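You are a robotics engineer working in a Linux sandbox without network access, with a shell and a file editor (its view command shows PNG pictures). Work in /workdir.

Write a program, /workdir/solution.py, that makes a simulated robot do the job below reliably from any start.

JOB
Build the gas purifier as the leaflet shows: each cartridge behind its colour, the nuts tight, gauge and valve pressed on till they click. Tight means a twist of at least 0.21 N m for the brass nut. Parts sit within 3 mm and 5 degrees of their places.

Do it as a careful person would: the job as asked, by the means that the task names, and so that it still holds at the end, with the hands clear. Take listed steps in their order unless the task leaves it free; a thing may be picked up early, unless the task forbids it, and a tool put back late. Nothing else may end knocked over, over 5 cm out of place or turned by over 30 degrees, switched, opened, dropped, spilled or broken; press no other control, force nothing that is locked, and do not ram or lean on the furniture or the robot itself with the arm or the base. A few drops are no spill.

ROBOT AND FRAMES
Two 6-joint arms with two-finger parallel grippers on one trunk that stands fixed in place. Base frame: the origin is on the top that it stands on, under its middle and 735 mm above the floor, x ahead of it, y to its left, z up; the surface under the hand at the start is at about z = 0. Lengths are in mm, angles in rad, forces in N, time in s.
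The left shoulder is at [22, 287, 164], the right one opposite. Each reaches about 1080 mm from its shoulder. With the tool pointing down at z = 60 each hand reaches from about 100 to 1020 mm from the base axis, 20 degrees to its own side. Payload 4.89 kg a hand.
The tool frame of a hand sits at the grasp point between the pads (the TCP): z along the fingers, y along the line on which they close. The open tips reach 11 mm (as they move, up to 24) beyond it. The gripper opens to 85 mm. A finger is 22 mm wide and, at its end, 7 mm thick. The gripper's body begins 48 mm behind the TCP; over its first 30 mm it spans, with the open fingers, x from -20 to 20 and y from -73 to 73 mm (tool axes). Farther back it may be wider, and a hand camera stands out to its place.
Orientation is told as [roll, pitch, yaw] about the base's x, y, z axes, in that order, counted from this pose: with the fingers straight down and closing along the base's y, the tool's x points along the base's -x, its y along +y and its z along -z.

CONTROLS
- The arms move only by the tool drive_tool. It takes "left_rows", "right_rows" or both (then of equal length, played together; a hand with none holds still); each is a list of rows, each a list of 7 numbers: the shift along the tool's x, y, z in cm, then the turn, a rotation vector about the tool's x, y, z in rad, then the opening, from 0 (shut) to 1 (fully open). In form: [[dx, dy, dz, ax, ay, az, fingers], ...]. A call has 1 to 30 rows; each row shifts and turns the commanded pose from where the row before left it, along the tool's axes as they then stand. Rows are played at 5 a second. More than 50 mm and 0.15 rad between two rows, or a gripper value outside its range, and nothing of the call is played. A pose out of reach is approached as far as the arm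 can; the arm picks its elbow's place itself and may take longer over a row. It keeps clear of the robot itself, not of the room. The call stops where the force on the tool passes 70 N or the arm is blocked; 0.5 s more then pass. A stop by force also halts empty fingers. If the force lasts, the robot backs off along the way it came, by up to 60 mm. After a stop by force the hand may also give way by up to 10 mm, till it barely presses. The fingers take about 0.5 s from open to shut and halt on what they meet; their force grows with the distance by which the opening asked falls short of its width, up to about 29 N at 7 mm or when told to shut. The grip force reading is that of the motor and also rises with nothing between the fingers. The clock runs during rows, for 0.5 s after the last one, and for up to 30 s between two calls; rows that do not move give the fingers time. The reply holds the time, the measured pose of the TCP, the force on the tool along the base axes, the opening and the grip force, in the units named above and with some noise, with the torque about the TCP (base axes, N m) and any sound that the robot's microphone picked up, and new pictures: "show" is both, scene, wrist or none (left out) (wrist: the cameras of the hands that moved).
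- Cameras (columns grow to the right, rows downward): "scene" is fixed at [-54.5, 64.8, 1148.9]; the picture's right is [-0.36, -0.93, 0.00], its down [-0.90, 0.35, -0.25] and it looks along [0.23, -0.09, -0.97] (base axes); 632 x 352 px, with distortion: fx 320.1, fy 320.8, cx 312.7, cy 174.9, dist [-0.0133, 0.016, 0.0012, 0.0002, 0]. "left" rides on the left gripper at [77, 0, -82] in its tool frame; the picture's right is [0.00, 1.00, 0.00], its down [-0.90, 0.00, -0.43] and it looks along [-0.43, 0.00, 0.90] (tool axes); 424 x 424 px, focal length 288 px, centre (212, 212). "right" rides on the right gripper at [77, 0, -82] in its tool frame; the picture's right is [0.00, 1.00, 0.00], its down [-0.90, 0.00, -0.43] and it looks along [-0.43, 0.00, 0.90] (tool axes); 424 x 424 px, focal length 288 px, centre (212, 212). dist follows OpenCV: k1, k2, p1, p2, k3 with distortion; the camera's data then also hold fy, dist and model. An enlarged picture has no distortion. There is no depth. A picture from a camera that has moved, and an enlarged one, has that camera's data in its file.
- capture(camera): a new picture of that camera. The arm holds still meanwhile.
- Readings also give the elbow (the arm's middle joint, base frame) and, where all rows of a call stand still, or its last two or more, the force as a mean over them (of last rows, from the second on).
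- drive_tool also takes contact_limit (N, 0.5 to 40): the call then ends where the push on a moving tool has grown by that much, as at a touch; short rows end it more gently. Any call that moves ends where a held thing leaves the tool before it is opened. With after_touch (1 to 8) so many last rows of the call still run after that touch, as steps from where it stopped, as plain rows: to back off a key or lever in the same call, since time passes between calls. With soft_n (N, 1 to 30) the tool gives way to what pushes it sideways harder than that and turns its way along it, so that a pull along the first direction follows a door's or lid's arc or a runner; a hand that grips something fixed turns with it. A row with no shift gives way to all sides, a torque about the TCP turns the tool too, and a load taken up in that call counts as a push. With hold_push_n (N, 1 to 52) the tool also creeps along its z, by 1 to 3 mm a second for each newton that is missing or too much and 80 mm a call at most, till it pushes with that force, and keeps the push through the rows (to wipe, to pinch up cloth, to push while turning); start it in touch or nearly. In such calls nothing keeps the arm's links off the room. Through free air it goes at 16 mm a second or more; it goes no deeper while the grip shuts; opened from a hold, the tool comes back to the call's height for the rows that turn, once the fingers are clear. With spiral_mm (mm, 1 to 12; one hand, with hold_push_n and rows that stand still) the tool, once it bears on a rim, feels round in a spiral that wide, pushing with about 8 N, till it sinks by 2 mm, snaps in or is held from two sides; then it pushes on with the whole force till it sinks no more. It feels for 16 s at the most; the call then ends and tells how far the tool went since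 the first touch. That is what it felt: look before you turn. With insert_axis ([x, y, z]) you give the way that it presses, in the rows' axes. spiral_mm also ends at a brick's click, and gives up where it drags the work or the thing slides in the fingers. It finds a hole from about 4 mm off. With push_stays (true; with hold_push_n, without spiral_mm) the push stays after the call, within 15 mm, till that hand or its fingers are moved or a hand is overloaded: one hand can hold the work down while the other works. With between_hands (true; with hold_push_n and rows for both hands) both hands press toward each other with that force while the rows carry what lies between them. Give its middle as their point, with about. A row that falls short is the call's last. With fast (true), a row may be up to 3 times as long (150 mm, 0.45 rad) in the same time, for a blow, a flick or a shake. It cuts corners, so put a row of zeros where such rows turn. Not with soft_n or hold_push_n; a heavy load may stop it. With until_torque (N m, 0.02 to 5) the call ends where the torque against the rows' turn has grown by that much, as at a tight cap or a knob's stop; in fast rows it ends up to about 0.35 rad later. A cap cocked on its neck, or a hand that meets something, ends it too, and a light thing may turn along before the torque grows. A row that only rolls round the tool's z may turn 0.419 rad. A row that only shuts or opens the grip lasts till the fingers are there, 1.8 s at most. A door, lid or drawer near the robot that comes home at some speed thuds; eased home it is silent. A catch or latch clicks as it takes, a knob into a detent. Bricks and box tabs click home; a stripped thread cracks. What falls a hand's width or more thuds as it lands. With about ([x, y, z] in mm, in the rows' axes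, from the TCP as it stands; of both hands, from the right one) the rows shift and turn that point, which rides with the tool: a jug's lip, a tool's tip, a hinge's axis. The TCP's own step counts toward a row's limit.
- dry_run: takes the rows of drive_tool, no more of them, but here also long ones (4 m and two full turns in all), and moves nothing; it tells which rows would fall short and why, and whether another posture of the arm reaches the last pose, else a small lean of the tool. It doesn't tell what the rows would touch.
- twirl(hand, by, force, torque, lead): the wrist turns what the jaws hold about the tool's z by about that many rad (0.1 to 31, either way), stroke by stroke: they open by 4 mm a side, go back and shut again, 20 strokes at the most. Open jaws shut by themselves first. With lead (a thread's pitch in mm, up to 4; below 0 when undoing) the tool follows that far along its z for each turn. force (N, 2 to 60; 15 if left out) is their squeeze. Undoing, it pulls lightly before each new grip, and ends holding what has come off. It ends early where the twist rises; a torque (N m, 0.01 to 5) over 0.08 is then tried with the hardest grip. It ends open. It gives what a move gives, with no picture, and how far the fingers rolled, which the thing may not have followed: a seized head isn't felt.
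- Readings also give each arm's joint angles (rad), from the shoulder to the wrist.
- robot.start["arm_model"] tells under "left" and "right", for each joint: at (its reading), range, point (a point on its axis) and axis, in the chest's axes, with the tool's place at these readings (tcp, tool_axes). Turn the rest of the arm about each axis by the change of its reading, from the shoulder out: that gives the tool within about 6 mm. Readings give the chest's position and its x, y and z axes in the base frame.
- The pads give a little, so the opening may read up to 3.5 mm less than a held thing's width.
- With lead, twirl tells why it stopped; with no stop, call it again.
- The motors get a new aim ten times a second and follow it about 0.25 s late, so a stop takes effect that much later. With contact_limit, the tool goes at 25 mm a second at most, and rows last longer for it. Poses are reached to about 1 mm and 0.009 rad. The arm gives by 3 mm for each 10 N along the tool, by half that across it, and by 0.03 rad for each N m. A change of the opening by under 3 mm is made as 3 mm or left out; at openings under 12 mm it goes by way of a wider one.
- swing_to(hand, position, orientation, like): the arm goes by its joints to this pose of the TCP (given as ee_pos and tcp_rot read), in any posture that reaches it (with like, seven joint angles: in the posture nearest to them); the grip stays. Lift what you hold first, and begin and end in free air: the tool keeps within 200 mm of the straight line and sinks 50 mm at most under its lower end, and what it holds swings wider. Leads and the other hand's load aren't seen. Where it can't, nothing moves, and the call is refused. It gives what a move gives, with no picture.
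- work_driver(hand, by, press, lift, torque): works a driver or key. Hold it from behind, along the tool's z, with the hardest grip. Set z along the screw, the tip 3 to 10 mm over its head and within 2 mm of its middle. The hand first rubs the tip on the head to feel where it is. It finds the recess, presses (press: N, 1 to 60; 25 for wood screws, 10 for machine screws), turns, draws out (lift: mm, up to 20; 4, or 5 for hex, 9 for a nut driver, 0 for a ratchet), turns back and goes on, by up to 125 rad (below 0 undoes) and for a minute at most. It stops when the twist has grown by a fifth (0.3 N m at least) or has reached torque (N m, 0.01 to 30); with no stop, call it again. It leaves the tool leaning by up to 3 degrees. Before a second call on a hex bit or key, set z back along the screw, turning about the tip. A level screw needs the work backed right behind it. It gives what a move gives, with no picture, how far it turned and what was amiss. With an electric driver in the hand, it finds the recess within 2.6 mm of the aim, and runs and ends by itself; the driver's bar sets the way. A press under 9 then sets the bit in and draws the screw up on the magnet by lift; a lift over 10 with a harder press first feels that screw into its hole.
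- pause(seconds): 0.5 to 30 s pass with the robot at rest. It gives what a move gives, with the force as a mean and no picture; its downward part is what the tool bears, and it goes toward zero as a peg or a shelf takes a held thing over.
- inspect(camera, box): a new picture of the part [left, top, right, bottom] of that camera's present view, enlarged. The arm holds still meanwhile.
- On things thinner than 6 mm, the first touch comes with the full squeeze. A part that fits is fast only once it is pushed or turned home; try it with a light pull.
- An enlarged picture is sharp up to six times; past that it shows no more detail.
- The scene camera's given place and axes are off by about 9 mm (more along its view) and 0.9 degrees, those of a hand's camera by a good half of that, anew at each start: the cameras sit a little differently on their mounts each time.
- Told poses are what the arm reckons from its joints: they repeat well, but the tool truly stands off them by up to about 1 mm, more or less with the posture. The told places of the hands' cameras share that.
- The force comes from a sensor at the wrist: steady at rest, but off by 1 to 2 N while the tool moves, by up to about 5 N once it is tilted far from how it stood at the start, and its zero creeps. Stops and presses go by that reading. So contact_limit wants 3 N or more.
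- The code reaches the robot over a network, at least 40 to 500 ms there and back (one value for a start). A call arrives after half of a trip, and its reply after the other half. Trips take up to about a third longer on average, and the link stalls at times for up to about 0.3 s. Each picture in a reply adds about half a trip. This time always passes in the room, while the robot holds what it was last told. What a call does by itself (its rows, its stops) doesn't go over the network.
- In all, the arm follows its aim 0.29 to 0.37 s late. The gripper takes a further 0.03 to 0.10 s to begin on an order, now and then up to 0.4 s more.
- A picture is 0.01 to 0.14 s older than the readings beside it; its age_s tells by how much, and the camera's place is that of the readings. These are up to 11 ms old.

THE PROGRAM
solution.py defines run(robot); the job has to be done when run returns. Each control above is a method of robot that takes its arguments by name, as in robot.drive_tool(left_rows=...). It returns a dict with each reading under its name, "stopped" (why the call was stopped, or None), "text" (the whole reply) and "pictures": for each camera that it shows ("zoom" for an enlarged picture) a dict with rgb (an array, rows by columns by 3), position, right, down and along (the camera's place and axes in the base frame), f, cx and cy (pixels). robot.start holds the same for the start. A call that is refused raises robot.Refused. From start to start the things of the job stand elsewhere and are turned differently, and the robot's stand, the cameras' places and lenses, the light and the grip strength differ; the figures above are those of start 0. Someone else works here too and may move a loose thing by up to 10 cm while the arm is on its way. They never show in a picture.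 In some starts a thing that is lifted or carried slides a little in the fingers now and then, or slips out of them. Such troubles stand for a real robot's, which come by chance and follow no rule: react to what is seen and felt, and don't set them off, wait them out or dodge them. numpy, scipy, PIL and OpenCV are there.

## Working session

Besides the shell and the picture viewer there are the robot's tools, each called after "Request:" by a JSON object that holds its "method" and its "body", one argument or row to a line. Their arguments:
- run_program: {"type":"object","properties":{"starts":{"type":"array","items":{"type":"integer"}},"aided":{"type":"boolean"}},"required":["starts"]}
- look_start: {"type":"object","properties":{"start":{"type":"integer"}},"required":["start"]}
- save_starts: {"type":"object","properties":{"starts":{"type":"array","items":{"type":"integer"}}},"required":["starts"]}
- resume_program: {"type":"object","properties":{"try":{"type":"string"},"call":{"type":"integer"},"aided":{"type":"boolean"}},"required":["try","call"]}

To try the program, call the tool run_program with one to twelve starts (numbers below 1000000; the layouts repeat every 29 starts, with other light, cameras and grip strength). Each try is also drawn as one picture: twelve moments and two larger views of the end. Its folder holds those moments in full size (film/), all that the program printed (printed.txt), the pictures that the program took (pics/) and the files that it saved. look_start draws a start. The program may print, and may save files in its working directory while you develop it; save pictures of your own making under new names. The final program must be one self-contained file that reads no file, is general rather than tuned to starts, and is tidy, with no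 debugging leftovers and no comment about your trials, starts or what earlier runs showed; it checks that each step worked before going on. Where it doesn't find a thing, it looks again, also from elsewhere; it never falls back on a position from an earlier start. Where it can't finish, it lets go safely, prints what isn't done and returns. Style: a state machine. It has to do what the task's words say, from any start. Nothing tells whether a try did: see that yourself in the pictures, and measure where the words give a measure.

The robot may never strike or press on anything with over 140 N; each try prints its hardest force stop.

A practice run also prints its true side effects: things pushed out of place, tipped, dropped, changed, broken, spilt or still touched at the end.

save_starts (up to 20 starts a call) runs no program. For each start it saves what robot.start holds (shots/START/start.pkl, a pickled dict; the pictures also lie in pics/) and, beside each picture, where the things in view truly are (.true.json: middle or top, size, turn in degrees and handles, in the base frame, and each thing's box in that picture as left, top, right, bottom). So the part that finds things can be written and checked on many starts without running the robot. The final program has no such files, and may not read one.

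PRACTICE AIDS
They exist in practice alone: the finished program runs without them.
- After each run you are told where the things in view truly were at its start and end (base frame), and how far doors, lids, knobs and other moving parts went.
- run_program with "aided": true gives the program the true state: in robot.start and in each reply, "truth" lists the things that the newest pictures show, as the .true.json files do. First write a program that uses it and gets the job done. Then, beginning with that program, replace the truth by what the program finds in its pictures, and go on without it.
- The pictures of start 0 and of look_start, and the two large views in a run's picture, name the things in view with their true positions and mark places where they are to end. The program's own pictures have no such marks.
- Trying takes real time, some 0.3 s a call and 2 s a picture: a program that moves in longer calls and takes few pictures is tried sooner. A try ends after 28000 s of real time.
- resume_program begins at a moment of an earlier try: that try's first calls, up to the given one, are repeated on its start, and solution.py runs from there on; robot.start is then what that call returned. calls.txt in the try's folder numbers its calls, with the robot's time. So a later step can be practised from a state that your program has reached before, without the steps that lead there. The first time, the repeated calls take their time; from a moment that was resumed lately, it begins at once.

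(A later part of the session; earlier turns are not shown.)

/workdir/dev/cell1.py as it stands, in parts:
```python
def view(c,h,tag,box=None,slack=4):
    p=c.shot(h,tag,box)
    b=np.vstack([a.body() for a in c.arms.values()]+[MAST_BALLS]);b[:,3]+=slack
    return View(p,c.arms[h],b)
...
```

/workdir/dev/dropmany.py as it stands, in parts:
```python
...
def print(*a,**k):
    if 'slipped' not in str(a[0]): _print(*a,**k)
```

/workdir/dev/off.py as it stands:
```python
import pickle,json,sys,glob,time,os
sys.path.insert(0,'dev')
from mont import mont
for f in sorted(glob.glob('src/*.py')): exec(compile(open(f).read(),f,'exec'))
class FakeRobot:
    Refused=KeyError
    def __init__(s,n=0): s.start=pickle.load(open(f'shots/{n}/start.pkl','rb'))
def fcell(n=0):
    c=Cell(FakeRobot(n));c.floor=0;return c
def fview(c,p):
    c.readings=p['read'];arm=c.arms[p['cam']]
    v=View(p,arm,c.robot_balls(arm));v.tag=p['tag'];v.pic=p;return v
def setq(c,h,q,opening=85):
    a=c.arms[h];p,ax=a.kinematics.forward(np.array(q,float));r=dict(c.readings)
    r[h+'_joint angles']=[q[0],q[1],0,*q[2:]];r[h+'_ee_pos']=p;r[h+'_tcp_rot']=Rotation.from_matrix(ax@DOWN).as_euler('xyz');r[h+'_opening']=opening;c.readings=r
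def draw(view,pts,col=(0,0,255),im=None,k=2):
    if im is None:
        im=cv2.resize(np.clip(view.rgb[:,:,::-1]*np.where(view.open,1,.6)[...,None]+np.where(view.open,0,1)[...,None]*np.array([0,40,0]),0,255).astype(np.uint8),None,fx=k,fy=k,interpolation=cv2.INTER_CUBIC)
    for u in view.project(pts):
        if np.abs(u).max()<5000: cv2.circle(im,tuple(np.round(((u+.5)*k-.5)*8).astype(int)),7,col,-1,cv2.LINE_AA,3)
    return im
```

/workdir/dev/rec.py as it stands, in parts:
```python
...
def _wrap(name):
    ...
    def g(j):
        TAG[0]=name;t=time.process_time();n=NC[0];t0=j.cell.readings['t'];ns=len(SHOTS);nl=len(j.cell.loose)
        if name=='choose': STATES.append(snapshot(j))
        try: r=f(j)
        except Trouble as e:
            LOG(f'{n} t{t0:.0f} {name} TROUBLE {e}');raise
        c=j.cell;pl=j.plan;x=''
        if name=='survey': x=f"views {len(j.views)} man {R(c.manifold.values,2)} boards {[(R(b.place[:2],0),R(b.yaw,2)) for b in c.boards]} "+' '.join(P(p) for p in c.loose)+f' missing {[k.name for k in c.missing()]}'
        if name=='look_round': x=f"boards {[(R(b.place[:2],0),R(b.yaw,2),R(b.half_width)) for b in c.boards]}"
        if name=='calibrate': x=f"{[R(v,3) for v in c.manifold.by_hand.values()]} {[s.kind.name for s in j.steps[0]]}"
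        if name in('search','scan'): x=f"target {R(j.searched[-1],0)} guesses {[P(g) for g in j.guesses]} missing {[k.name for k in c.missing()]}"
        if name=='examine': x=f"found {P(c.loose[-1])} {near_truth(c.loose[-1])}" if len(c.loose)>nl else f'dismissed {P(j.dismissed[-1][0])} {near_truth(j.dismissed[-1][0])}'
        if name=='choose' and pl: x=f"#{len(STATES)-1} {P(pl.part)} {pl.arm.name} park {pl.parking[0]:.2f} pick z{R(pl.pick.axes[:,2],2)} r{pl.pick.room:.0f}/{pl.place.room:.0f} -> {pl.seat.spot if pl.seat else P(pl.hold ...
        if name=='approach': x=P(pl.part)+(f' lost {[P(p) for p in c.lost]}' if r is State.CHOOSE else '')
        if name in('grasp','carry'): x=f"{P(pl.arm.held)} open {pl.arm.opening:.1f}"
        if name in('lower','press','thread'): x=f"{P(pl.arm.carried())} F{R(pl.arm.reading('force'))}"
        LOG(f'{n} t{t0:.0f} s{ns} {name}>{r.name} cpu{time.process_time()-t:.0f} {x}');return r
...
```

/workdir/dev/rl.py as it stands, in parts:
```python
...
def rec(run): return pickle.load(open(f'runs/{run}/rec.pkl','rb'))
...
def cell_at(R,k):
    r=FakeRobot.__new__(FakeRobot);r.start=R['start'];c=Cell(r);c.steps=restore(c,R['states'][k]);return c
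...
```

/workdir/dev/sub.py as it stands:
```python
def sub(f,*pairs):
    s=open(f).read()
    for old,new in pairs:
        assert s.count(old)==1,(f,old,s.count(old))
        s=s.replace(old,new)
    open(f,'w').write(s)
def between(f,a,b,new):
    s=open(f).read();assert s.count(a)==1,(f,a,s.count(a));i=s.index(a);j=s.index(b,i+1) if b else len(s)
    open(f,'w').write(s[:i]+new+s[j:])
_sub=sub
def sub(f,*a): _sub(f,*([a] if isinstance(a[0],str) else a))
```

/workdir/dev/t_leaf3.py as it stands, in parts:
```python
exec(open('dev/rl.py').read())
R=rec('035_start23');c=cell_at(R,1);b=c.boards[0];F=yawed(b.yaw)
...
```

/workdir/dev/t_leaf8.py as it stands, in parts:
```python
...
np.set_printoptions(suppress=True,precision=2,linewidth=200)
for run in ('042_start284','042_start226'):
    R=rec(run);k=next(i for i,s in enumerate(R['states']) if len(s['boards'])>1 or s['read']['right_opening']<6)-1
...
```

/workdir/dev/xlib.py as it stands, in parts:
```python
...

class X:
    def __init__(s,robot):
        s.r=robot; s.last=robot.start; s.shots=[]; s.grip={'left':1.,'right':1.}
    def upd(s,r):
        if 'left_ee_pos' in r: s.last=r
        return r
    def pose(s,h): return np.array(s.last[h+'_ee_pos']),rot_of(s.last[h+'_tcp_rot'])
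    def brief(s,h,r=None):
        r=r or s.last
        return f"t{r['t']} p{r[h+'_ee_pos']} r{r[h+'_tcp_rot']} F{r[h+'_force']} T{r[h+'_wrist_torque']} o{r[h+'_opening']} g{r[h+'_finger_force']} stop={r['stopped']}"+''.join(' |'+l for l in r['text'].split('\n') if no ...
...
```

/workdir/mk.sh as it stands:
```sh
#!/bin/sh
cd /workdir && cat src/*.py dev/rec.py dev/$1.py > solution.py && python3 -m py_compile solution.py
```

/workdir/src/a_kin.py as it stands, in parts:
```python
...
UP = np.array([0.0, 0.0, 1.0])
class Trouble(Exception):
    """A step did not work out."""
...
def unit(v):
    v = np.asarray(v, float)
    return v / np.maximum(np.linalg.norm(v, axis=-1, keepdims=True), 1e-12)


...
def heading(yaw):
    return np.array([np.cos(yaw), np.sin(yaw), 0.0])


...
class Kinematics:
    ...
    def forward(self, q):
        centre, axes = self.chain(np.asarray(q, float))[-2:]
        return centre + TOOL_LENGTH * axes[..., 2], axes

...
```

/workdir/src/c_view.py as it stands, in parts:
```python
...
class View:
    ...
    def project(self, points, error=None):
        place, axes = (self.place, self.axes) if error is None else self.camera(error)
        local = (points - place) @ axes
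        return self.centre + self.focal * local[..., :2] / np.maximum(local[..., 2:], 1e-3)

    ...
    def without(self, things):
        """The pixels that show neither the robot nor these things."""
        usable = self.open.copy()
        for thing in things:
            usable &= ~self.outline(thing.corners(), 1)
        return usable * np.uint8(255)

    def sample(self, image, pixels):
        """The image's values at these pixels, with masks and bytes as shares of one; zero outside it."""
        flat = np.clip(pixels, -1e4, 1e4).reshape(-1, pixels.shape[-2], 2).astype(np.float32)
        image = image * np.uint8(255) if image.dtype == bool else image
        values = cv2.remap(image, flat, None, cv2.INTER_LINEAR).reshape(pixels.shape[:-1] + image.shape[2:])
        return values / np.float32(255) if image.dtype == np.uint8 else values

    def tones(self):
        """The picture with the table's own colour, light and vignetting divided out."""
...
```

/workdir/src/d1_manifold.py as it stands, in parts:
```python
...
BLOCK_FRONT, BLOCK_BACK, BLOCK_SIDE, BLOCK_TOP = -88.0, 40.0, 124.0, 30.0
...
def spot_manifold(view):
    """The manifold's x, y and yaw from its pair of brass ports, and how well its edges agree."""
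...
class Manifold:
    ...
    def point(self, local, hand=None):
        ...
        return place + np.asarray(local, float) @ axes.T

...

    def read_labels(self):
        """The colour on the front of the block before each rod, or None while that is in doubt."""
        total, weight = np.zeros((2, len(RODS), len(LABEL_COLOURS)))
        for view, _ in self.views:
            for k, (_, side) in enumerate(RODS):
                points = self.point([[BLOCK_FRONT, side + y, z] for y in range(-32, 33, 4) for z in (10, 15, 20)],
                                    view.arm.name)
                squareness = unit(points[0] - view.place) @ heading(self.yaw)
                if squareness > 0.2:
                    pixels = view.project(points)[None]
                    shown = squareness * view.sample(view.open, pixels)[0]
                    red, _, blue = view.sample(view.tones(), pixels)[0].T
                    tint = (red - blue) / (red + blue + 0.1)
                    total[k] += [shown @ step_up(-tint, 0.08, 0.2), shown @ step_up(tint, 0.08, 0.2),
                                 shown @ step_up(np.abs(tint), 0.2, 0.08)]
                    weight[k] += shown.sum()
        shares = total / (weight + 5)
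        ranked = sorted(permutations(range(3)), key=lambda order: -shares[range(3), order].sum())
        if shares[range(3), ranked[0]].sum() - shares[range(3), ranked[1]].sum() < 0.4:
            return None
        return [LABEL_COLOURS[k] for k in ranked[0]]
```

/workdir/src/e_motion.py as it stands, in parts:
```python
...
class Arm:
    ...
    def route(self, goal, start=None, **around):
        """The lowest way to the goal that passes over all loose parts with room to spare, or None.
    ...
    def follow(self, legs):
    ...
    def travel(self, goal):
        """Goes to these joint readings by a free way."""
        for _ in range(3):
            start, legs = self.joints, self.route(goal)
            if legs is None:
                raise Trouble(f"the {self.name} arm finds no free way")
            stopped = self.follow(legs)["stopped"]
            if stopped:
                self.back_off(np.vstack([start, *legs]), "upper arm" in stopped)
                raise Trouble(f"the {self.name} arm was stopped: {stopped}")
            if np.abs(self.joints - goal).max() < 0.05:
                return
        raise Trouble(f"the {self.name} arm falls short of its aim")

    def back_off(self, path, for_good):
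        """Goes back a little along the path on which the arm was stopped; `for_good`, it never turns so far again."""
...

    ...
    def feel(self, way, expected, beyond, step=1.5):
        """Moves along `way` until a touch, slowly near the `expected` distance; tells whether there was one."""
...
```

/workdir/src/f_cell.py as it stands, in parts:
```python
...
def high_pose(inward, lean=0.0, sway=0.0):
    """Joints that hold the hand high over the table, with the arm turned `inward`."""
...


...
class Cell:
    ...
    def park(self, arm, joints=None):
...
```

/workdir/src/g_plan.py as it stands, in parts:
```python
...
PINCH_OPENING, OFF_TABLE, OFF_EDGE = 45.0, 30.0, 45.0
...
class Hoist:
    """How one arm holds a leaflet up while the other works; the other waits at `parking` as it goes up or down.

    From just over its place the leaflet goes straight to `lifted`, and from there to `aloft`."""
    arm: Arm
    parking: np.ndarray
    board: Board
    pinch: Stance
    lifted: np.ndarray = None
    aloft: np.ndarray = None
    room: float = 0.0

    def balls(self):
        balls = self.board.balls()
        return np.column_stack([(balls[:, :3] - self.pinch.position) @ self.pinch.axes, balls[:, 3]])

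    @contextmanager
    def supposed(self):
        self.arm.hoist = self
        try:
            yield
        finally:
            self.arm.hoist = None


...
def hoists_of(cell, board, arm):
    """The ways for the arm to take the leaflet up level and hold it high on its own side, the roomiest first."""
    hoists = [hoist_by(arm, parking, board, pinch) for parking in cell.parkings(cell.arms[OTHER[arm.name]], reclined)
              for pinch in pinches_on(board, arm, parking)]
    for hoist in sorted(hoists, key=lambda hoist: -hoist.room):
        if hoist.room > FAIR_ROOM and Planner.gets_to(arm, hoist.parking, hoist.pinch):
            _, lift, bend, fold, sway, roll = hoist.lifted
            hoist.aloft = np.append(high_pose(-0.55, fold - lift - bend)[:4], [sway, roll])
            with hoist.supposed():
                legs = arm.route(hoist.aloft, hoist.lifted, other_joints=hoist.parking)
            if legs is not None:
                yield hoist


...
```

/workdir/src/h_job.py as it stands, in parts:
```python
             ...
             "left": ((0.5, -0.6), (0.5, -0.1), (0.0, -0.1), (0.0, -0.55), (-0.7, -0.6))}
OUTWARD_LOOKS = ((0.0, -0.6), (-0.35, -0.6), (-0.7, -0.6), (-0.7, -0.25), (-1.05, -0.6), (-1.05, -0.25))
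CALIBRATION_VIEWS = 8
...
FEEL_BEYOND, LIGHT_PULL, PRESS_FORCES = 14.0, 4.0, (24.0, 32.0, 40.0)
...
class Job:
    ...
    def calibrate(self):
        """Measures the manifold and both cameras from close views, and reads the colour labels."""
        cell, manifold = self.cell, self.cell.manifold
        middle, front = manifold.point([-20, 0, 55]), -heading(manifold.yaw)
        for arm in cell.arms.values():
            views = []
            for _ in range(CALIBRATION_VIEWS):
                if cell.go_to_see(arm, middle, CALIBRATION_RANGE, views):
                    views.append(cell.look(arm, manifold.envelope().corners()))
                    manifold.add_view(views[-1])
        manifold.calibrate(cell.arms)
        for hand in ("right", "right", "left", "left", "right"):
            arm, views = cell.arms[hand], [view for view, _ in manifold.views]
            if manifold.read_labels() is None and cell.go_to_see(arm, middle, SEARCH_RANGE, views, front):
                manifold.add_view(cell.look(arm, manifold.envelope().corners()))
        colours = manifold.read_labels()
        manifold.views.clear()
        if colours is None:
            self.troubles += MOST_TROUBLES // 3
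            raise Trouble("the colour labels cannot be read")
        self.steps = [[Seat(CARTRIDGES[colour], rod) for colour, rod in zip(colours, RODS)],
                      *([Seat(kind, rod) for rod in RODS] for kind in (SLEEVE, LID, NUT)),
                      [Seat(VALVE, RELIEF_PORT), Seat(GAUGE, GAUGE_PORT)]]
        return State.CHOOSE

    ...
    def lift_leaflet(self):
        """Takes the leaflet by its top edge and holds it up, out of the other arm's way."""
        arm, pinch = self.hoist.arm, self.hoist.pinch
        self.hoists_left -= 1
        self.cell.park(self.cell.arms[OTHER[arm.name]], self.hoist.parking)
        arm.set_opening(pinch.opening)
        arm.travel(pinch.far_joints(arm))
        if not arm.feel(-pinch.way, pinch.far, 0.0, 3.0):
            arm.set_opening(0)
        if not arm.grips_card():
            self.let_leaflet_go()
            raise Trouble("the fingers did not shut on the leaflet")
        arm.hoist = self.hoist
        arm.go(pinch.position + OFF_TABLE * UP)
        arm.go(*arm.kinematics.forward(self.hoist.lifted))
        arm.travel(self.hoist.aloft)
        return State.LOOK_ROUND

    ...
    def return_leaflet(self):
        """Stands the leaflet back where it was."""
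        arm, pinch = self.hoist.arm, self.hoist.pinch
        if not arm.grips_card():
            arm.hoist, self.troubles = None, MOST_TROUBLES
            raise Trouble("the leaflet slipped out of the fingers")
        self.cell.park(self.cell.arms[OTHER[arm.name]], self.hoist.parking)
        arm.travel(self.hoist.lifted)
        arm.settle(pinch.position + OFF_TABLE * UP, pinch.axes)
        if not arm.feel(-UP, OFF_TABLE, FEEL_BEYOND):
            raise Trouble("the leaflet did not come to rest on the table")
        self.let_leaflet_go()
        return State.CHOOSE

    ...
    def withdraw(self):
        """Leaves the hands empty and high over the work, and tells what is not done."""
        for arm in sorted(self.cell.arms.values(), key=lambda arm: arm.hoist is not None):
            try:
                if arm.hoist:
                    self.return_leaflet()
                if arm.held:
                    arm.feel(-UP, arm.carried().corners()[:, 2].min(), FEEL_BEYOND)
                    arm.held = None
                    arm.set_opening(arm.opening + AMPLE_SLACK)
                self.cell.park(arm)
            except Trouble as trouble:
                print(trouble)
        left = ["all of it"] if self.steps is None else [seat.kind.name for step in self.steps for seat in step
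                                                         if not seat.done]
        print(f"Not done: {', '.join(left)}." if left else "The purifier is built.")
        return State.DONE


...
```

```bash
cd /workdir && python3 - <<'EOF'
exec(open('dev/rl.py').read())
np.set_printoptions(suppress=True,precision=2,linewidth=200)
R=rec('042_start284')
ims=[]
for k,p in enumerate(R['shots']):
    if p['tag']!='look_round': continue
    im=cv2.imdecode(p['rgb'],1)[...,::-1].copy();cv2.putText(im,f"{k} {p['cam']}",(5,20),0,.6,(0,0,255),2);ims.append(im)
    print(k,p['cam'],np.array(p['read'][p['cam']+'_joint angles']),np.array(p['position']),np.array(p['along']))
while len(ims)<6: ims.append(ims[0]*0)
cv2.imwrite('v/a.png',np.vstack([np.hstack(ims[i:i+3]) for i in (0,3)]))
EOF
```

```text
73 left [-0.    0.    0.    1.05  0.45  1.57 -0.  ] [328.1 286.6 639.3] [-0.15 -0.   -0.99]
74 left [-0.35  0.    0.    1.05  0.45  1.57 -0.  ] [357.8 386.1 639.6] [-0.14 -0.05 -0.99]
75 left [-0.7   0.    0.    1.05  0.45  1.57  0.  ] [351.2 489.9 639.7] [-0.12 -0.1  -0.99]
76 left [-0.7   0.    0.    1.05  0.8   1.57  0.  ] [393.8 525.3 623.4] [ 0.15  0.13 -0.98]
77 left [-1.05 -0.    0.    1.05  0.46  1.57 -0.01] [309.4 585.6 639.3] [-0.07 -0.13 -0.99]
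78 left [-1.05  0.01  0.    1.04  0.79  1.58  0.01] [336.9 633.7 624. ] [ 0.09  0.16 -0.98]
```

View /workdir/v/a.png

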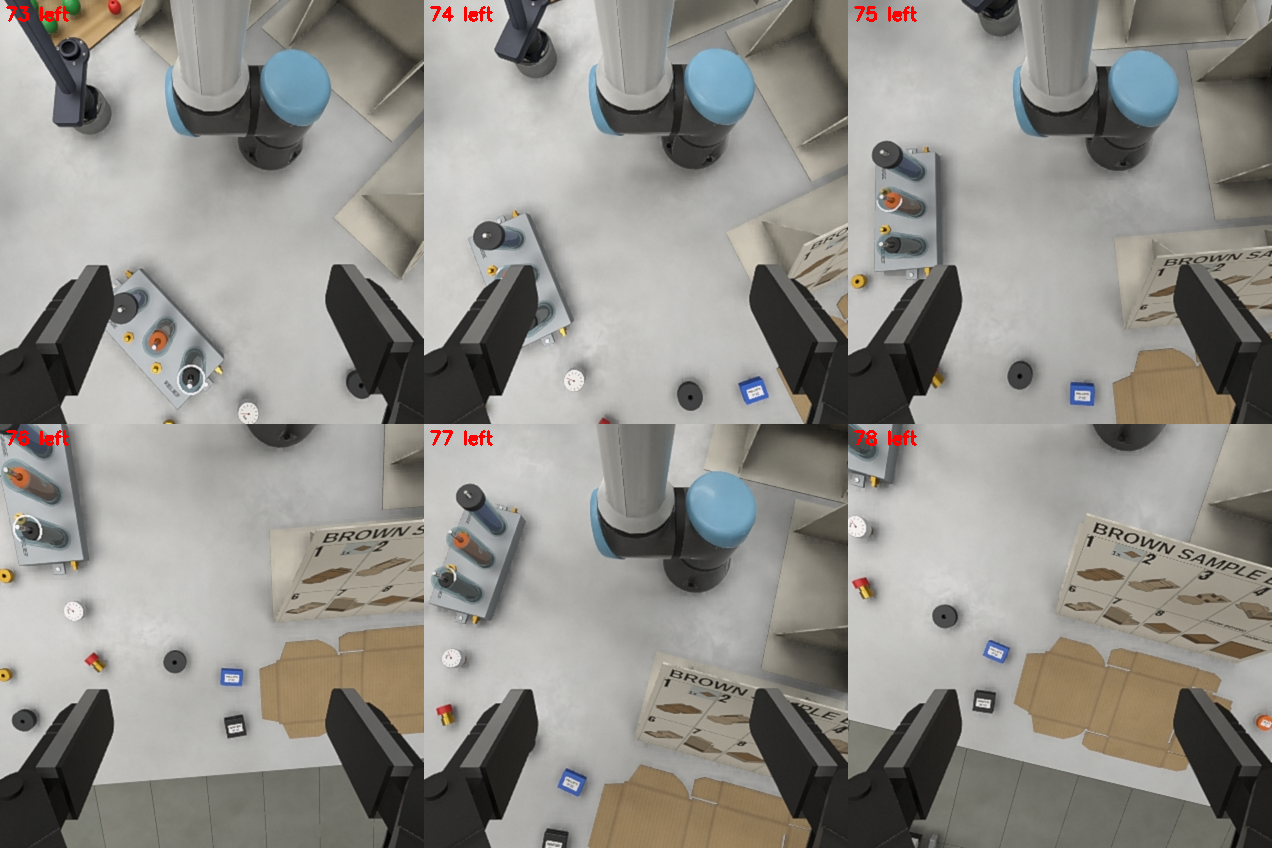

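```bash
cd /workdir && cat > /tmp/e4.py <<'EOF'
exec(open('dev/sub.py').read())
sub('src/e_motion.py',
("""            start, legs = self.joints, self.route(goal)
            if legs is None:
                raise Trouble(f"the {self.name} arm finds no free way")
            stopped = self.follow(legs)["stopped"]
            if stopped:
                self.back_off(np.vstack([start, *legs]), "upper arm" in stopped)
                raise Trouble(f"the {self.name} arm was stopped: {stopped}")
            if np.abs(self.joints - goal).max() < 0.05:
                return
        raise Trouble(f"the {self.name} arm falls short of its aim")
""","""            legs = self.route(goal)
            if legs is None:
                raise Trouble(f"the {self.name} arm finds no free way")
            self.travel_by(legs)
            if np.abs(self.joints - goal).max() < 0.05:
                return
        raise Trouble(f"the {self.name} arm falls short of its aim")

    def travel_by(self, legs):
        start, stopped = self.joints, self.follow(legs)["stopped"]
        if stopped:
            self.back_off(np.vstack([start, *legs]), "upper arm" in stopped)
            raise Trouble(f"the {self.name} arm was stopped: {stopped}")
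"""))
sub('src/g_plan.py',
("""    From just over its place the leaflet goes straight to `lifted`, and from there to `aloft`.\"\"\"""",
 """    From just over its place the leaflet goes straight to `lifted`, and on by the `legs` to `aloft`.\"\"\""""),
("""    aloft: np.ndarray = None
    room: float = 0.0

""","""    legs: list = None
    room: float = 0.0

    @property
    def aloft(self):
        return self.legs[-1][-1]

    @property
    def legs_back(self):
        stops = [self.lifted] + [leg[-1] for leg in self.legs]
        return [np.vstack([leg[-2::-1], stop]) for leg, stop in zip(self.legs, stops)][::-1]

"""),
("""            hoist.aloft = np.append(high_pose(-0.55, fold - lift - bend)[:4], [sway, roll])
            with hoist.supposed():
                legs = arm.route(hoist.aloft, hoist.lifted, other_joints=hoist.parking)
            if legs is not None:
""","""            aloft = np.append(high_pose(-0.55, fold - lift - bend)[:4], [sway, roll])
            with hoist.supposed():
                hoist.legs = arm.route(aloft, hoist.lifted, other_joints=hoist.parking)
            if hoist.legs is not None:
"""))
sub('src/h_job.py',
("OUTWARD_LOOKS = ((0.0, -0.6), (-0.35, -0.6), (-0.7, -0.6), (-0.7, -0.25), (-1.05, -0.6), (-1.05, -0.25))",
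 "OUTWARD_LOOKS = list(product((-0.35, -0.7, -1.05), (-0.2,), (0.0, -0.35, -0.6)))"),
("""        arm.travel(self.hoist.aloft)
""","""        arm.travel_by(self.hoist.legs)
"""),
("""        \"\"\"Stands the leaflet back where it was.\"\"\"""","""        \"\"\"Takes the leaflet back by the way it came, and stands it where it was.\"\"\""""),
("""        arm.travel(self.hoist.lifted)
""","""        self.cell.park(arm)
        arm.travel_by(self.hoist.legs_back)
"""))
EOF
python3 /tmp/e4.py && ./mk.sh full && cat > dev/t_leaf9.py <<'EOF'
exec(open('dev/t_relay.py').read().split("if sys.argv[0]")[0])
np.set_printoptions(suppress=True,precision=2,linewidth=200)
c=cell_at(rec('042_start284'),8);r=c.arms['right'];h=next(hoists_of(c,c.boards[0],r))
A=np.vstack([h.lifted,*h.legs]);B=np.vstack([h.aloft,*h.legs_back]);print(np.abs(A-B[::-1]).max(),[len(l) for l in h.legs],[len(l) for l in h.legs_back]);print(r.kinematics.forward(A[::8])[0])
EOF
python3 dev/t_leaf9.py; grep -n "return_leaflet\|lift_leaflet\|choose>RETURN\|choose>LIFT" runs/042_start284/log.txt | head -3
```

```text
0.0 [22, 70] [70, 22]
[[ 238.56  215.29  467.87]
 [ 284.59   70.58  589.04]
 [ 272.78  -94.88  681.32]
 [ 236.69 -219.87  724.26]
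 [ 287.56 -234.31  712.58]
 [ 336.96 -260.6   699.5 ]
 [ 382.25 -298.44  685.06]
 [ 420.87 -346.96  669.34]
 [ 450.51 -404.72  652.41]
 [ 469.17 -469.82  634.35]
 [ 475.28 -539.94  615.23]
 [ 467.81 -612.46  595.16]]
102:241 t433 s73 choose>LIFT_LEAFLET cpu91 
103:241 t433 s73 lift_leaflet>LOOK_ROUND cpu0 
234:503 t1333 s125 choose>RETURN_LEAFLET cpu0 
```

```bash
cd /workdir && python3 - <<'EOF'
exec(open('dev/sub.py').read())
sub('src/h_job.py',
("""        if not arm.feel(-UP, OFF_TABLE, FEEL_BEYOND):
            raise Trouble("the leaflet did not come to rest on the table")
""","""        arm.feel(-UP, OFF_TABLE, FEEL_BEYOND)
"""))
EOF
grep -l "labels cannot" runs/*/log.txt; for f in $(grep -l "labels cannot" runs/*/log.txt); do head -8 $f | cut -c1-200; done; cat dev/off.py | head -60; for f in runs/03[4-9]*/log.txt runs/04*/log.txt; do grep -h "calibrate>" $f | grep -o "\['.*\]"; done | sort | uniq -c
```

```text
runs/026_start24/log.txt
runs/037_start215/log.txt
0 t0 s0 survey>CHOOSE cpu45 views 11 man [253.51, -216.69, 0.01] boards [([437.0, -118.0], 0.11)] sleeve[356.3, 1.8, 0.0] drying[178.0, 82.0, 0.0] oxygen[90.5, 169.5, 0.0] lid[366.2, -327.1, 0.0] slee
24 t54 s11 choose>CALIBRATE cpu0 
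24 t54 calibrate TROUBLE the colour labels cannot be read
33 t99 s15 recover>CHOOSE cpu0 
33 t99 s15 choose>CALIBRATE cpu0 
33 t99 calibrate TROUBLE the colour labels cannot be read
42 t118 s19 recover>CHOOSE cpu0 
42 t118 s19 choose>CALIBRATE cpu0 
0 t0 s0 survey>CHOOSE cpu43 views 18 man [302.99, -69.45, -0.0] boards [([489.0, -70.0], 0.12)] lid[288.5, -500.4, 0.0] nut[180.7, -372.0, 0.0] nut[299.3, -412.7, 0.0] nut[216.7, -253.9, 0.0] carbon[2
39 t56 s18 choose>CALIBRATE cpu0 
39 t56 calibrate TROUBLE the colour labels cannot be read
80 t175 s37 recover>CHOOSE cpu0 
80 t175 s37 choose>CALIBRATE cpu0 
80 t175 s37 calibrate>CHOOSE cpu6 [[303.916, -69.914, -0.001, -0.695], [303.541, -69.582, 0.001, -1.014]] ['drying cartridge', 'oxygen cartridge', 'carbon cartridge']
118 t265 s54 choose>APPROACH cpu0 #2 carbon[296.0, 189.5, 0.0] right park 0.45 pick z[0.0, 0.0, -1.0] r40/26 -> (0.0, -80.0)
       s54 measure_resting d[1.0, -0.3, 0.0] ax[0.0, 0.0, 0.0] sh0.99 err [-2.0, 0.5, 0.0] tilt 0 | err [-1.0, 0.2, 0.0] tilt 0
import pickle,json,sys,glob,time,os
sys.path.insert(0,'dev')
from mont import mont
for f in sorted(glob.glob('src/*.py')): exec(compile(open(f).read(),f,'exec'))
class FakeRobot:
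    Refused=KeyError
    def __init__(s,n=0): s.start=pickle.load(open(f'shots/{n}/start.pkl','rb'))
def fcell(n=0):
    c=Cell(FakeRobot(n));c.floor=0;return c
def fview(c,p):
    c.readings=p['read'];arm=c.arms[p['cam']]
    v=View(p,arm,c.robot_balls(arm));v.tag=p['tag'];v.pic=p;return v
def setq(c,h,q,opening=85):
    a=c.arms[h];p,ax=a.kinematics.forward(np.array(q,float));r=dict(c.readings)
    r[h+'_joint angles']=[q[0],q[1],0,*q[2:]];r[h+'_ee_pos']=p;r[h+'_tcp_rot']=Rotation.from_matrix(ax@DOWN).as_euler('xyz');r[h+'_opening']=opening;c.readings=r
def draw(view,pts,col=(0,0,255),im=None,k=2):
    if im is None:
        im=cv2.resize(np.clip(view.rgb[:,:,::-1]*np.where(view.open,1,.6)[...,None]+np.where(view.open,0,1)[...,None]*np.array([0,40,0]),0,255).astype(np.uint8),None,fx=k,fy=k,interpolation=cv2.INTER_CUBIC)
    for u in view.project(pts):
        if np.abs(u).max()<5000: cv2.circle(im,tuple(np.round(((u+.5)*k-.5)*8).astype(int)),7,col,-1,cv2.LINE_AA,3)
    return im
     48 ['drying cartridge', 'oxygen cartridge', 'carbon cartridge']
```

```bash
cd /workdir && cat > dev/t_lab.py <<'EOF'
exec(open('dev/rl.py').read())
np.set_printoptions(suppress=True,precision=2,linewidth=200)
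R=rec('037_start215');ims=[]
s=R['states'][2]
for k in range(18,54):
    p=dict(R['shots'][k]);p['rgb']=cv2.imdecode(p['rgb'],1);c=cell_at(R,2);v=fview(c,p);m=c.manifold
    sq=unit(m.point([BLOCK_FRONT,0,15])-v.place)@heading(m.yaw)
    if sq>.2:
        pts=m.point([[BLOCK_FRONT,y,15] for y in (80,0,-80)]);sh=v.sample(v.open,v.project(pts)[None])[0];t=v.sample(v.tones(),v.project(pts)[None])[0]
        print(k,p['cam'],round(sq,2),sh,(t[:,0]-t[:,2])/(t[:,0]+t[:,2]+.1),round(spot_manifold(v)[1],2))
        if k<37: im=cv2.resize(draw(v,pts,k=1),(320,320));cv2.putText(im,str(k),(5,20),0,.6,(0,0,255),2);ims.append(im)
while len(ims)%4: ims.append(ims[0]*0)
cv2.imwrite('v/a.png',np.vstack([np.hstack(ims[i:i+4]) for i in range(0,len(ims),4)]))
EOF
python3 dev/t_lab.py
```

```text
32 right 0.52 [1. 1. 1.] [-0.03  0.25  0.01] 0.18
34 right 0.33 [1. 1. 1.] [-0.11  0.18  0.02] 0.85
35 right 0.53 [1. 1. 1.] [-0.09  0.21  0.01] 0.78
36 right 0.3 [1. 1. 1.] [-0.14  0.04  0.01] 0.82
47 right 0.24 [1. 1. 1.] [-0.07  0.17  0.01] 0.86
53 right 0.59 [1. 1. 1.] [-0.17  0.27  0.01] 0.25
```

View /workdir/v/a.png

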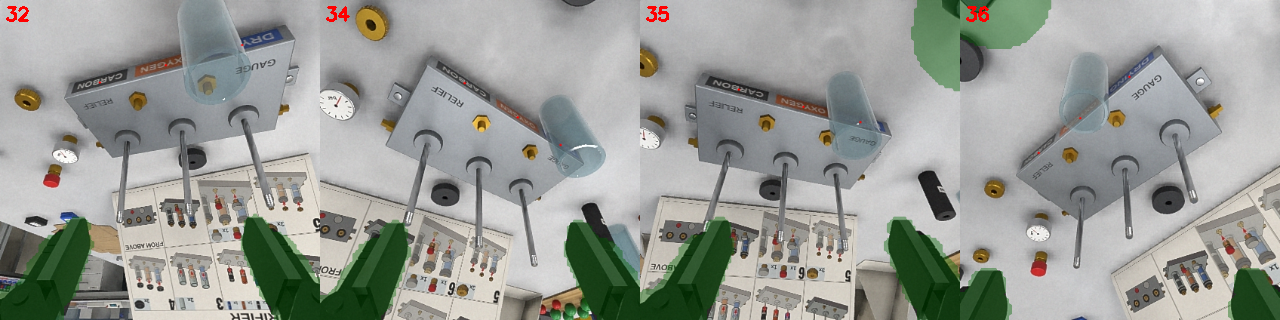

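```bash
cd /workdir && python3 - <<'EOF'
exec(open('dev/sub.py').read())
sub('src/d1_manifold.py',
("    def read_labels(self):","    def read_labels(self, in_front):"),
("shown = squareness * view.sample(view.open, pixels)[0]","shown = squareness * view.sample(view.without(in_front), pixels)[0]"))
sub('src/h_job.py',
("if manifold.read_labels() is None and","if manifold.read_labels(cell.loose) is None and"),
("colours = manifold.read_labels()","colours = manifold.read_labels(cell.loose)"))
EOF
grep -n "def without" -A22 src/c_view.py; cat > dev/t_lab.py <<'EOF'
exec(open('dev/rl.py').read())
import inspect
np.set_printoptions(suppress=True,precision=2,linewidth=200)
src=open('src/d1_manifold.py').read();src=src[src.index('    def read_labels'):].split('        ranked')[0]+"        ranked=sorted(permutations(range(3)),key=lambda o:-shares[range(3),o].sum());return ranked[0],round(float(shares[range(3),ranked[0]].sum()-shares[range(3),ranked[1]].sum()),2)\n"
exec('class X:\n'+src)
for run in sys.argv[1:]:
    R=rec(os.path.basename(run));k0=next(i for i,s in enumerate(R['states']) if s['steps']);c=cell_at(R,k0);m=c.manifold;V=[]
    for p in R['shots']:
        if p['tag']=='calibrate':
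            p=dict(p);p['rgb']=cv2.imdecode(p['rgb'],1);V.append((fview(c,p),None))
    m.views=V[:19]
    print(run[5:],len(V),X.read_labels(m,[]),X.read_labels(m,c.loose),flush=True)
EOF
python3 dev/t_lab.py runs/037_start215 runs/041_* runs/042_start2[23]* runs/034* runs/039*
```

```text
78:    def without(self, things):
79-        """The pixels that show neither the robot nor these things."""
80-        usable = self.open.copy()
81-        for thing in things:
82-            usable &= ~self.outline(thing.corners(), 1)
83-        return usable * np.uint8(255)
84-
85-    def sample(self, image, pixels):
86-        """The image's values at these pixels, with masks and bytes as shares of one; zero outside it."""
87-        flat = np.clip(pixels, -1e4, 1e4).reshape(-1, pixels.shape[-2], 2).astype(np.float32)
88-        image = image * np.uint8(255) if image.dtype == bool else image
89-        values = cv2.remap(image, flat, None, cv2.INTER_LINEAR).reshape(pixels.shape[:-1] + image.shape[2:])
90-        return values / np.float32(255) if image.dtype == np.uint8 else values
91-
92-    def tones(self):
93-        """The picture with the table's own colour, light and vignetting divided out."""
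94-        if "tones" not in self.cache:
95-            rgb = self.rgb.astype(np.float32) + 2
96-            small = cv2.resize(rgb, None, fx=0.25, fy=0.25, interpolation=cv2.INTER_AREA)
97-            usable = cv2.resize(self.open.astype(np.float32), small.shape[1::-1]) > 0.99
98-            light = small.mean(2)
99-            bright = usable & (light >= np.percentile(light[usable], 65)) if usable.sum() > 50 else light > 0
100-            white = np.median(small[bright], 0)
037_start215 36 ((0, 1, 2), 0.44) ((0, 1, 2), 0.92)
041_start226 16 ((0, 1, 2), 0.49) ((0, 1, 2), 0.49)
041_start228 16 ((0, 1, 2), 0.68) ((0, 1, 2), 0.68)
041_start232 16 ((0, 1, 2), 1.04) ((0, 1, 2), 1.04)
041_start239 16 ((0, 1, 2), 0.66) ((0, 1, 2), 0.56)
041_start242 16 ((0, 1, 2), 0.73) ((0, 1, 2), 0.73)
041_start244 16 ((0, 1, 2), 0.59) ((0, 1, 2), 1.01)
041_start250 16 ((0, 1, 2), 0.76) ((0, 1, 2), 0.9)
041_start255 16 ((0, 1, 2), 0.65) ((0, 1, 2), 0.65)
041_start256 12 ((0, 1, 2), 1.15) ((0, 1, 2), 1.15)
041_start284 16 ((0, 1, 2), 0.99) ((0, 1, 2), 0.99)
042_start226 16 ((0, 1, 2), 1.02) ((0, 1, 2), 1.02)
042_start229 16 ((0, 1, 2), 0.72) ((0, 1, 2), 0.98)
042_start230 16 ((0, 1, 2), 0.9) ((0, 1, 2), 0.9)
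042_start231 16 ((0, 1, 2), 1.08) ((0, 1, 2), 0.9)
042_start233 16 ((0, 1, 2), 1.16) ((0, 1, 2), 1.16)
042_start234 16 ((0, 1, 2), 1.04) ((0, 1, 2), 1.04)
042_start235 16 ((0, 1, 2), 0.92) ((0, 1, 2), 0.92)
034_start200 16 ((0, 1, 2), 0.97) ((0, 1, 2), 0.99)
034_start201 16 ((0, 1, 2), 0.84) ((0, 1, 2), 0.84)
034_start202 16 ((0, 1, 2), 1.45) ((0, 1, 2), 0.58)
034_start203 16 ((0, 1, 2), 1.31) ((0, 1, 2), 1.31)
034_start204 16 ((0, 1, 2), 0.99) ((0, 1, 2), 0.99)
034_start205 16 ((0, 1, 2), 0.87) ((0, 1, 2), 0.87)
034_start206 16 ((0, 1, 2), 1.04) ((0, 1, 2), 1.04)
034_start207 16 ((0, 1, 2), 1.03) ((0, 1, 2), 1.03)
034_start208 16 ((0, 1, 2), 0.99) ((0, 1, 2), 0.99)
034_start209 16 ((0, 1, 2), 1.05) ((0, 1, 2), 1.16)
039_start219 16 ((0, 1, 2), 1.14) ((0, 1, 2), 1.14)
039_start220 16 ((0, 1, 2), 1.08) ((0, 1, 2), 1.07)
039_start221 16 ((0, 1, 2), 0.63) ((0, 1, 2), 0.71)
039_start222 16 ((0, 1, 2), 0.89) ((0, 1, 2), 0.84)
039_start223 16 ((0, 1, 2), 0.91) ((0, 1, 2), 0.91)
039_start224 16 ((0, 1, 2), 0.91) ((0, 1, 2), 0.91)
039_start225 16 ((0, 1, 2), 0.96) ((0, 1, 2), 0.93)
039_start227 12 ((0, 1, 2), 1.25) ((0, 1, 2), 1.26)
```

```bash
cd /workdir && sed -n 1,59p src/a_kin.py; cat src/c_view.py
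```

```text
"""Builds the gas purifier: cartridges, sleeves, lids, nuts, then gauge and valve."""
from contextlib import contextmanager
from dataclasses import dataclass
from enum import Enum, auto
from itertools import islice, permutations, product
from operator import itemgetter

import cv2
import numpy as np
from scipy import ndimage
from scipy.spatial import ConvexHull
from scipy.spatial.transform import Rotation

# Lengths are in mm, angles in rad and forces in N, in the base frame unless told otherwise.

HANDS = ("left", "right")
OTHER = {"left": "right", "right": "left"}
UP = np.array([0.0, 0.0, 1.0])


class Trouble(Exception):
    """A step did not work out."""


# ---------------------------------------------------------------- geometry

DOWN = np.diag([-1.0, 1.0, -1.0])


def unit(v):
    v = np.asarray(v, float)
    return v / np.maximum(np.linalg.norm(v, axis=-1, keepdims=True), 1e-12)


def turn(rotvec):
    return Rotation.from_rotvec(rotvec).as_matrix()


def rotvec_of(matrix):
    return Rotation.from_matrix(matrix).as_rotvec()


def turn_between(start, end):
    """The least turn that takes one direction to another."""
    pivot = np.cross(start, end)
    return turn(unit(pivot) * np.arctan2(np.linalg.norm(pivot), start @ end))


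def yawed(yaw):
    c, s = np.cos(yaw), np.sin(yaw)
    return np.array([[c, -s, 0.0], [s, c, 0.0], [0.0, 0.0, 1.0]])


def tool_axes(yaw, lean=0.0):
    """Axes of a tool that points down, its tips leant toward its heading by `lean`."""
    return yawed(yaw) @ turn([0.0, -lean, 0.0]) @ DOWN


def heading(yaw):


# ---------------------------------------------------------------- pictures

LIGHTER = np.array([1.0, 1.0, 1.0]) / 3
YELLOWER = np.array([0.5, 0.5, -1.0])
ANY_STEP = np.zeros(3)


def step_up(value, low, high):
    return np.clip((value - low) / (high - low), 0, 1)


class View:
    """One picture of a hand's camera, with the robot's own parts masked out."""

    def __init__(self, picture, arm, robot_balls):
        self.arm = arm
        self.rgb = np.asarray(picture["rgb"], np.uint8)
        self.size = np.array(self.rgb.shape[1::-1])
        self.focal = float(picture["f"])
        self.centre = np.array([picture["cx"], picture["cy"]]) - 0.5
        told_axes = np.array([picture["right"], picture["down"], picture["along"]], float).T
        self.told_axes = Rotation.from_matrix(told_axes).as_matrix()
        self.tool_place, self.tool_axes = arm.position, self.told_axes @ CAMERA_AXES.T
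        self.told_place = self.tool_place + self.tool_axes @ CAMERA_PLACE
        self.robot_balls = robot_balls
        self.refresh()

    def refresh(self):
        """Takes up the arm's latest estimate of how the camera sits on its mount."""
        self.place, self.axes = self.camera(self.arm.mount_error)
        self.open = ~self.cover(self.robot_balls)
        self.cache = {}

    def camera(self, error):
        return self.told_place + self.told_axes @ error[:3], self.told_axes @ turn(error[3:])

    def project(self, points, error=None):
        place, axes = (self.place, self.axes) if error is None else self.camera(error)
        local = (points - place) @ axes
        return self.centre + self.focal * local[..., :2] / np.maximum(local[..., 2:], 1e-3)

    def rays(self, pixels):
        flat = (np.asarray(pixels, float) - self.centre) / self.focal
        return np.concatenate([flat, np.ones(flat.shape[:-1] + (1,))], -1) @ self.axes.T

    def on_level(self, pixels, z):
        rays = self.rays(pixels)
        return self.place + rays * (z - self.place[2]) / np.minimum(rays[..., 2:], -1e-3)

    def pixel_size(self, point):
        return float((point - self.place) @ self.axes[:, 2]) / self.focal

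    def cover(self, balls):
        """The pixels that these balls hide, where they stand over the table."""
        small = 4
        columns, rows = np.meshgrid(*[(np.arange(n // small) + 0.5) * small - 0.5 for n in self.size])
        rays = unit(self.rays(np.stack([columns, rows], -1))).astype(np.float32)
        offsets = balls[:, :3] - self.place
        squares = dot(offsets, offsets) - balls[:, 3] ** 2
        along, squares = rays @ offsets[squares > 25].T.astype(np.float32), squares[squares > 25].astype(np.float32)
        entry = along - np.sqrt(np.maximum(along ** 2 - squares, 0))
        hit = ((along > np.sqrt(squares)) & (entry * rays[..., 2:] > -self.place[2])).any(-1)
        return cv2.resize(hit.astype(np.float32), tuple(self.size)) > 0.2

    def outline(self, points, grow=0):
        """The pixels inside the convex outline of these points."""
        mask = np.zeros(self.rgb.shape[:2], np.uint8)
        pixels = np.clip(self.project(points), -3e4, 3e4)[(points - self.place) @ self.axes[:, 2] > 5]
        if len(pixels) > 2:
            hull = np.round(cv2.convexHull(pixels.astype(np.float32)) * 16).astype(np.int32)
            cv2.fillConvexPoly(mask, hull, 1, cv2.LINE_8, 4)
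            if grow:
                cv2.polylines(mask, [hull], True, 1, int(2 * grow + 1), cv2.LINE_8, 4)
        return mask > 0

    def without(self, things):
        """The pixels that show neither the robot nor these things."""
        usable = self.open.copy()
        for thing in things:
            usable &= ~self.outline(thing.corners(), 1)
        return usable * np.uint8(255)

    def sample(self, image, pixels):
        """The image's values at these pixels, with masks and bytes as shares of one; zero outside it."""
        flat = np.clip(pixels, -1e4, 1e4).reshape(-1, pixels.shape[-2], 2).astype(np.float32)
        image = image * np.uint8(255) if image.dtype == bool else image
        values = cv2.remap(image, flat, None, cv2.INTER_LINEAR).reshape(pixels.shape[:-1] + image.shape[2:])
        return values / np.float32(255) if image.dtype == np.uint8 else values

    def tones(self):
        """The picture with the table's own colour, light and vignetting divided out."""
        if "tones" not in self.cache:
            rgb = self.rgb.astype(np.float32) + 2
            small = cv2.resize(rgb, None, fx=0.25, fy=0.25, interpolation=cv2.INTER_AREA)
            usable = cv2.resize(self.open.astype(np.float32), small.shape[1::-1]) > 0.99
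            light = small.mean(2)
            bright = usable & (light >= np.percentile(light[usable], 65)) if usable.sum() > 50 else light > 0
            white = np.median(small[bright], 0)
            tint = small / white / (small / white).mean(2, keepdims=True)
            plain = usable & (np.abs(tint - 1).max(2) < 0.035)
            table = np.broadcast_to(white, small.shape)
            for share in (0.62, 0.85, 0.9):
                weight = (plain & (light > share * table.mean(2))).astype(np.float32)[..., None]
                total = cv2.GaussianBlur(small * weight, (0, 0), 9) + 0.01 * white
                table = total / (cv2.GaussianBlur(weight, (0, 0), 9)[..., None] + 0.01)
            table = cv2.resize(table.astype(np.float32), tuple(self.size))
            self.cache["tones"] = cv2.GaussianBlur(rgb, (0, 0), 0.8) / table
        return self.cache["tones"]

    def colour(self, name):
        """How much each pixel looks like this colour, from 0 to 255."""
        if name not in self.cache:
            self.cache[name] = np.uint8(255 * COLOURS[name](*np.moveaxis(self.tones(), -1, 0)))
        return self.cache[name]


def redness(r, g, b):
    """0 for yellow, 1 for pure red."""
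    return (r - g) / np.maximum(r - b, 0.03)


def warmth(r, g, b):
    return (r - b) / (r + 0.1)


def greyness(r, g, b):
    return step_up((np.maximum(np.maximum(r, g), b) - np.minimum(np.minimum(r, g), b)) / (g + 0.1), 0.16, 0.08)


def cyan(r, g, b):
    return step_up(((g + b) / 2 - r) / (g + 0.1), 0.012, 0.05)


COLOURS = {
    "brass": lambda r, g, b: step_up(warmth(r, g, b), 0.15, 0.35) * step_up(redness(r, g, b), 0.58, 0.45),
    "orange": lambda r, g, b: (step_up(warmth(r, g, b), 0.25, 0.45) * step_up(redness(r, g, b), 0.45, 0.56)
                               * step_up(redness(r, g, b), 0.88, 0.76)),
    "red": lambda r, g, b: step_up(warmth(r, g, b), 0.22, 0.4) * step_up(redness(r, g, b), 0.8, 0.92),
    "blue": lambda r, g, b: step_up((b - (r + g) / 2) / (b + 0.1), 0.2, 0.36),
    "black": lambda r, g, b: step_up(np.maximum(np.maximum(r, g), b), 0.68, 0.5) * step_up(abs(r - b), 0.18, 0.1),
    "clear": lambda r, g, b: cyan(r, g, b) * step_up(g, 0.3, 0.45) * step_up(abs(b - g) / (g + 0.1), 0.2, 0.12),
    "dial": lambda r, g, b: step_up(g, 1.03, 1.09) * greyness(r, g, b),
    "steel": lambda r, g, b: step_up(g, 0.88, 0.78) * step_up(g, 0.3, 0.5) * greyness(r, g, b),
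    "table": lambda r, g, b: (step_up(g, 0.45, 0.65) * step_up(g, 1.1, 1.04) * greyness(r, g, b)
                              * (1 - cyan(r, g, b))),
}


# ---------------------------------------------------------------- fitting edges

@dataclass
class Edges:
    """Points on a thing's visible edges, each with its tangent, outward way and colour step."""
    points: np.ndarray
    tangents: np.ndarray
    outward: np.ndarray
    inside: np.ndarray

    @staticmethod
    def of(points, tangents, outward, inside):
        return Edges(*(np.broadcast_to(np.asarray(a, float), points.shape)
                       for a in (points, tangents, outward, inside)))

    @staticmethod
    def join(pieces):
        return Edges(*(np.vstack(arrays) for arrays in zip(*(vars(p).values() for p in pieces))))

    def where(self, keep):
        return Edges(*(a[keep] for a in vars(self).values()))


def line_edges(start, end, outward, inside, spacing=4.0):
    count = max(int(np.linalg.norm(end - start) / spacing), 2)
    return Edges.of(start + (np.arange(count)[:, None] + 0.5) / count * (end - start), unit(end - start),
                    outward, inside)


def ring_edges(centre, axis, radius, inside, count=48):
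    first, second = across(axis)
    angle = np.arange(count)[:, None] * 2 * np.pi / count
    outward = np.cos(angle) * first + np.sin(angle) * second
    return Edges.of(centre + radius * outward, np.cross(axis, outward), outward, inside)


def facing(edges, eye):
    """How squarely the wall at each edge point faces the eye; below zero it is turned away."""
    return dot(edges.outward, unit(eye - edges.points))


def flank_edges(foot, axis, length, radius, eye, inside, spacing=3.0):
    """The two lines along which a cylinder's wall turns away from the eye."""
    toward = eye - foot - ((eye - foot) @ axis) * axis
    share = radius / max(np.linalg.norm(toward), radius)
    toward, lines = unit(toward), []
    for side in (-1, 1):
        outward = share * toward + side * np.sqrt(1 - share ** 2) * np.cross(axis, toward)
        start = foot + radius * outward
        lines.append(line_edges(start, start + length * axis, outward, inside, spacing))
    return Edges.join(lines).where(np.full(2 * len(lines[0].points), share < 0.7))


def hidden_by(edges, eye, foot, axis, length, radius):
    """Which edge points a cylinder hides from the eye."""
    sight = eye - edges.points
    start, speed = (edges.points - foot) @ axis, sight @ axis
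    speed = np.where(np.abs(speed) < 1e-6, 1e-6, speed)
    first, last = np.clip(np.sort([-start / speed, (length - start) / speed], 0), 0, 1)
    offset, drift = edges.points - foot - start[:, None] * axis, sight - speed[:, None] * axis
    nearest = np.clip(-dot(offset, drift) / np.maximum(dot(drift, drift), 1e-9), first, last)
    return (last > first) & (np.linalg.norm(offset + nearest[:, None] * drift, axis=1) < radius)


@dataclass
class Sighting:
    """Where the edge points of a thing (in its own frame) were found in a view."""
    view: View
    edges: Edges
    pixels: np.ndarray
    normals: np.ndarray
    weights: np.ndarray
    looked_for: int

    def misfit(self, place, axes, error=None):
        return dot(self.view.project(place + self.edges.points @ axes.T, error) - self.pixels, self.normals)


def sight_edges(view, edges, place, axes, reach, usable=None):
    """Looks `reach` pixels to both sides of each edge point for the step in colour."""
    points = place + edges.points @ axes.T
    pixels = view.project(points)
    along = unit(view.project(points + 0.2 * edges.tangents @ axes.T) - pixels)
    normals = along[:, ::-1] * [1, -1]
    normals *= np.sign(dot(normals, view.project(points + 0.2 * edges.outward @ axes.T) - pixels) + 1e-12)[:, None]
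    offsets = np.arange(-reach - 1, reach + 1.01, 0.5)
    lines = pixels[:, None] + offsets[:, None] * normals[:, None]
    seen = np.zeros(len(points), bool)
    if len(points):
        seen = (view.sample(view.open if usable is None else usable, lines) > 0.99).all(1)
    if not seen.any():
        return Sighting(view, edges.where(seen), np.zeros((0, 2)), np.zeros((0, 2)), np.zeros(0), 0)
    lines, along, inside = lines[seen], along[seen], edges.inside[seen]
    profile = np.mean([view.sample(view.tones(), lines + k * along[:, None]) for k in (-1.0, 0.0, 1.0)], 0)
    fall = profile[:, :-2] - profile[:, 2:]
    strength = np.where(inside.any(1)[:, None], dot(fall, inside[:, None]), np.linalg.norm(fall, axis=2) / 1.7)
    offsets = offsets[1:-1]
    peaks = (strength[:, 1:-1] >= strength[:, :-2]) & (strength[:, 1:-1] > strength[:, 2:])
    rating = np.where(peaks, strength[:, 1:-1], -1) * np.exp(-0.5 * (offsets[1:-1] / reach) ** 2)
    best, rows = rating.argmax(1) + 1, np.arange(len(rating))
    before, peak, after = (strength[rows, best + k] for k in (-1, 0, 1))
    found = offsets[best] + 0.25 * (before - after) / np.minimum(before - 2 * peak + after, -1e-9)
    good = (rating.max(1) > 0) & (peak > 0.008)
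    return Sighting(view, edges.where(seen).where(good), (pixels[seen] + found[:, None] * normals[seen])[good],
                    normals[seen][good], np.sqrt(step_up(peak[good], 0.0, 0.06)), int(seen.sum()))


def robust_fit(misfit, start, prior, tolerance):
    """Minimises pixel misfits, with outliers played down, and the `prior` terms in full."""
    values = np.array(start, float)
    for _ in range(6):
        base = misfit(values)
        slopes = np.stack([(misfit(values + 1e-4 * e) - base) / 1e-4 for e in np.eye(len(values))], 1)
        weight = 1 / (1 + (base / tolerance) ** 2)
        pull = prior(values)
        pull_slopes = np.stack([(prior(values + 1e-4 * e) - pull) / 1e-4 for e in np.eye(len(values))], 1)
        values -= np.linalg.lstsq(np.vstack([slopes * weight[:, None], pull_slopes]),
                                  np.concatenate([base * weight, pull]), rcond=None)[0]
    return values


def fit_pose(masked_views, edges_for, pose_of, start, spread, reaches):
    """Fits a thing's pose to its edges; gives the parameters and the share of edges that agree."""
    values, agreeing, looked_for = np.array(start, float), 0.0, 0
    for reach in reaches:
        place, axes = pose_of(values)
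        sightings = [sight_edges(view, edges_for((view.place - place) @ axes), place, axes, reach, usable)
                     for view, usable in masked_views]
        looked_for = sum(s.looked_for for s in sightings)
        if sum(len(s.pixels) for s in sightings) < 8:
            return values, 0.0

        def misfit(v):
            pose = pose_of(v)
            return np.concatenate([s.misfit(*pose) * s.weights for s in sightings])

        values = robust_fit(misfit, values, lambda v: (v - start) / spread, max(0.6, reach / 3))
        agreeing = sum((s.weights * (np.abs(s.misfit(*pose_of(values))) < 0.45 * reach)).sum() for s in sightings)
    return values, agreeing / max(looked_for, 1)
```

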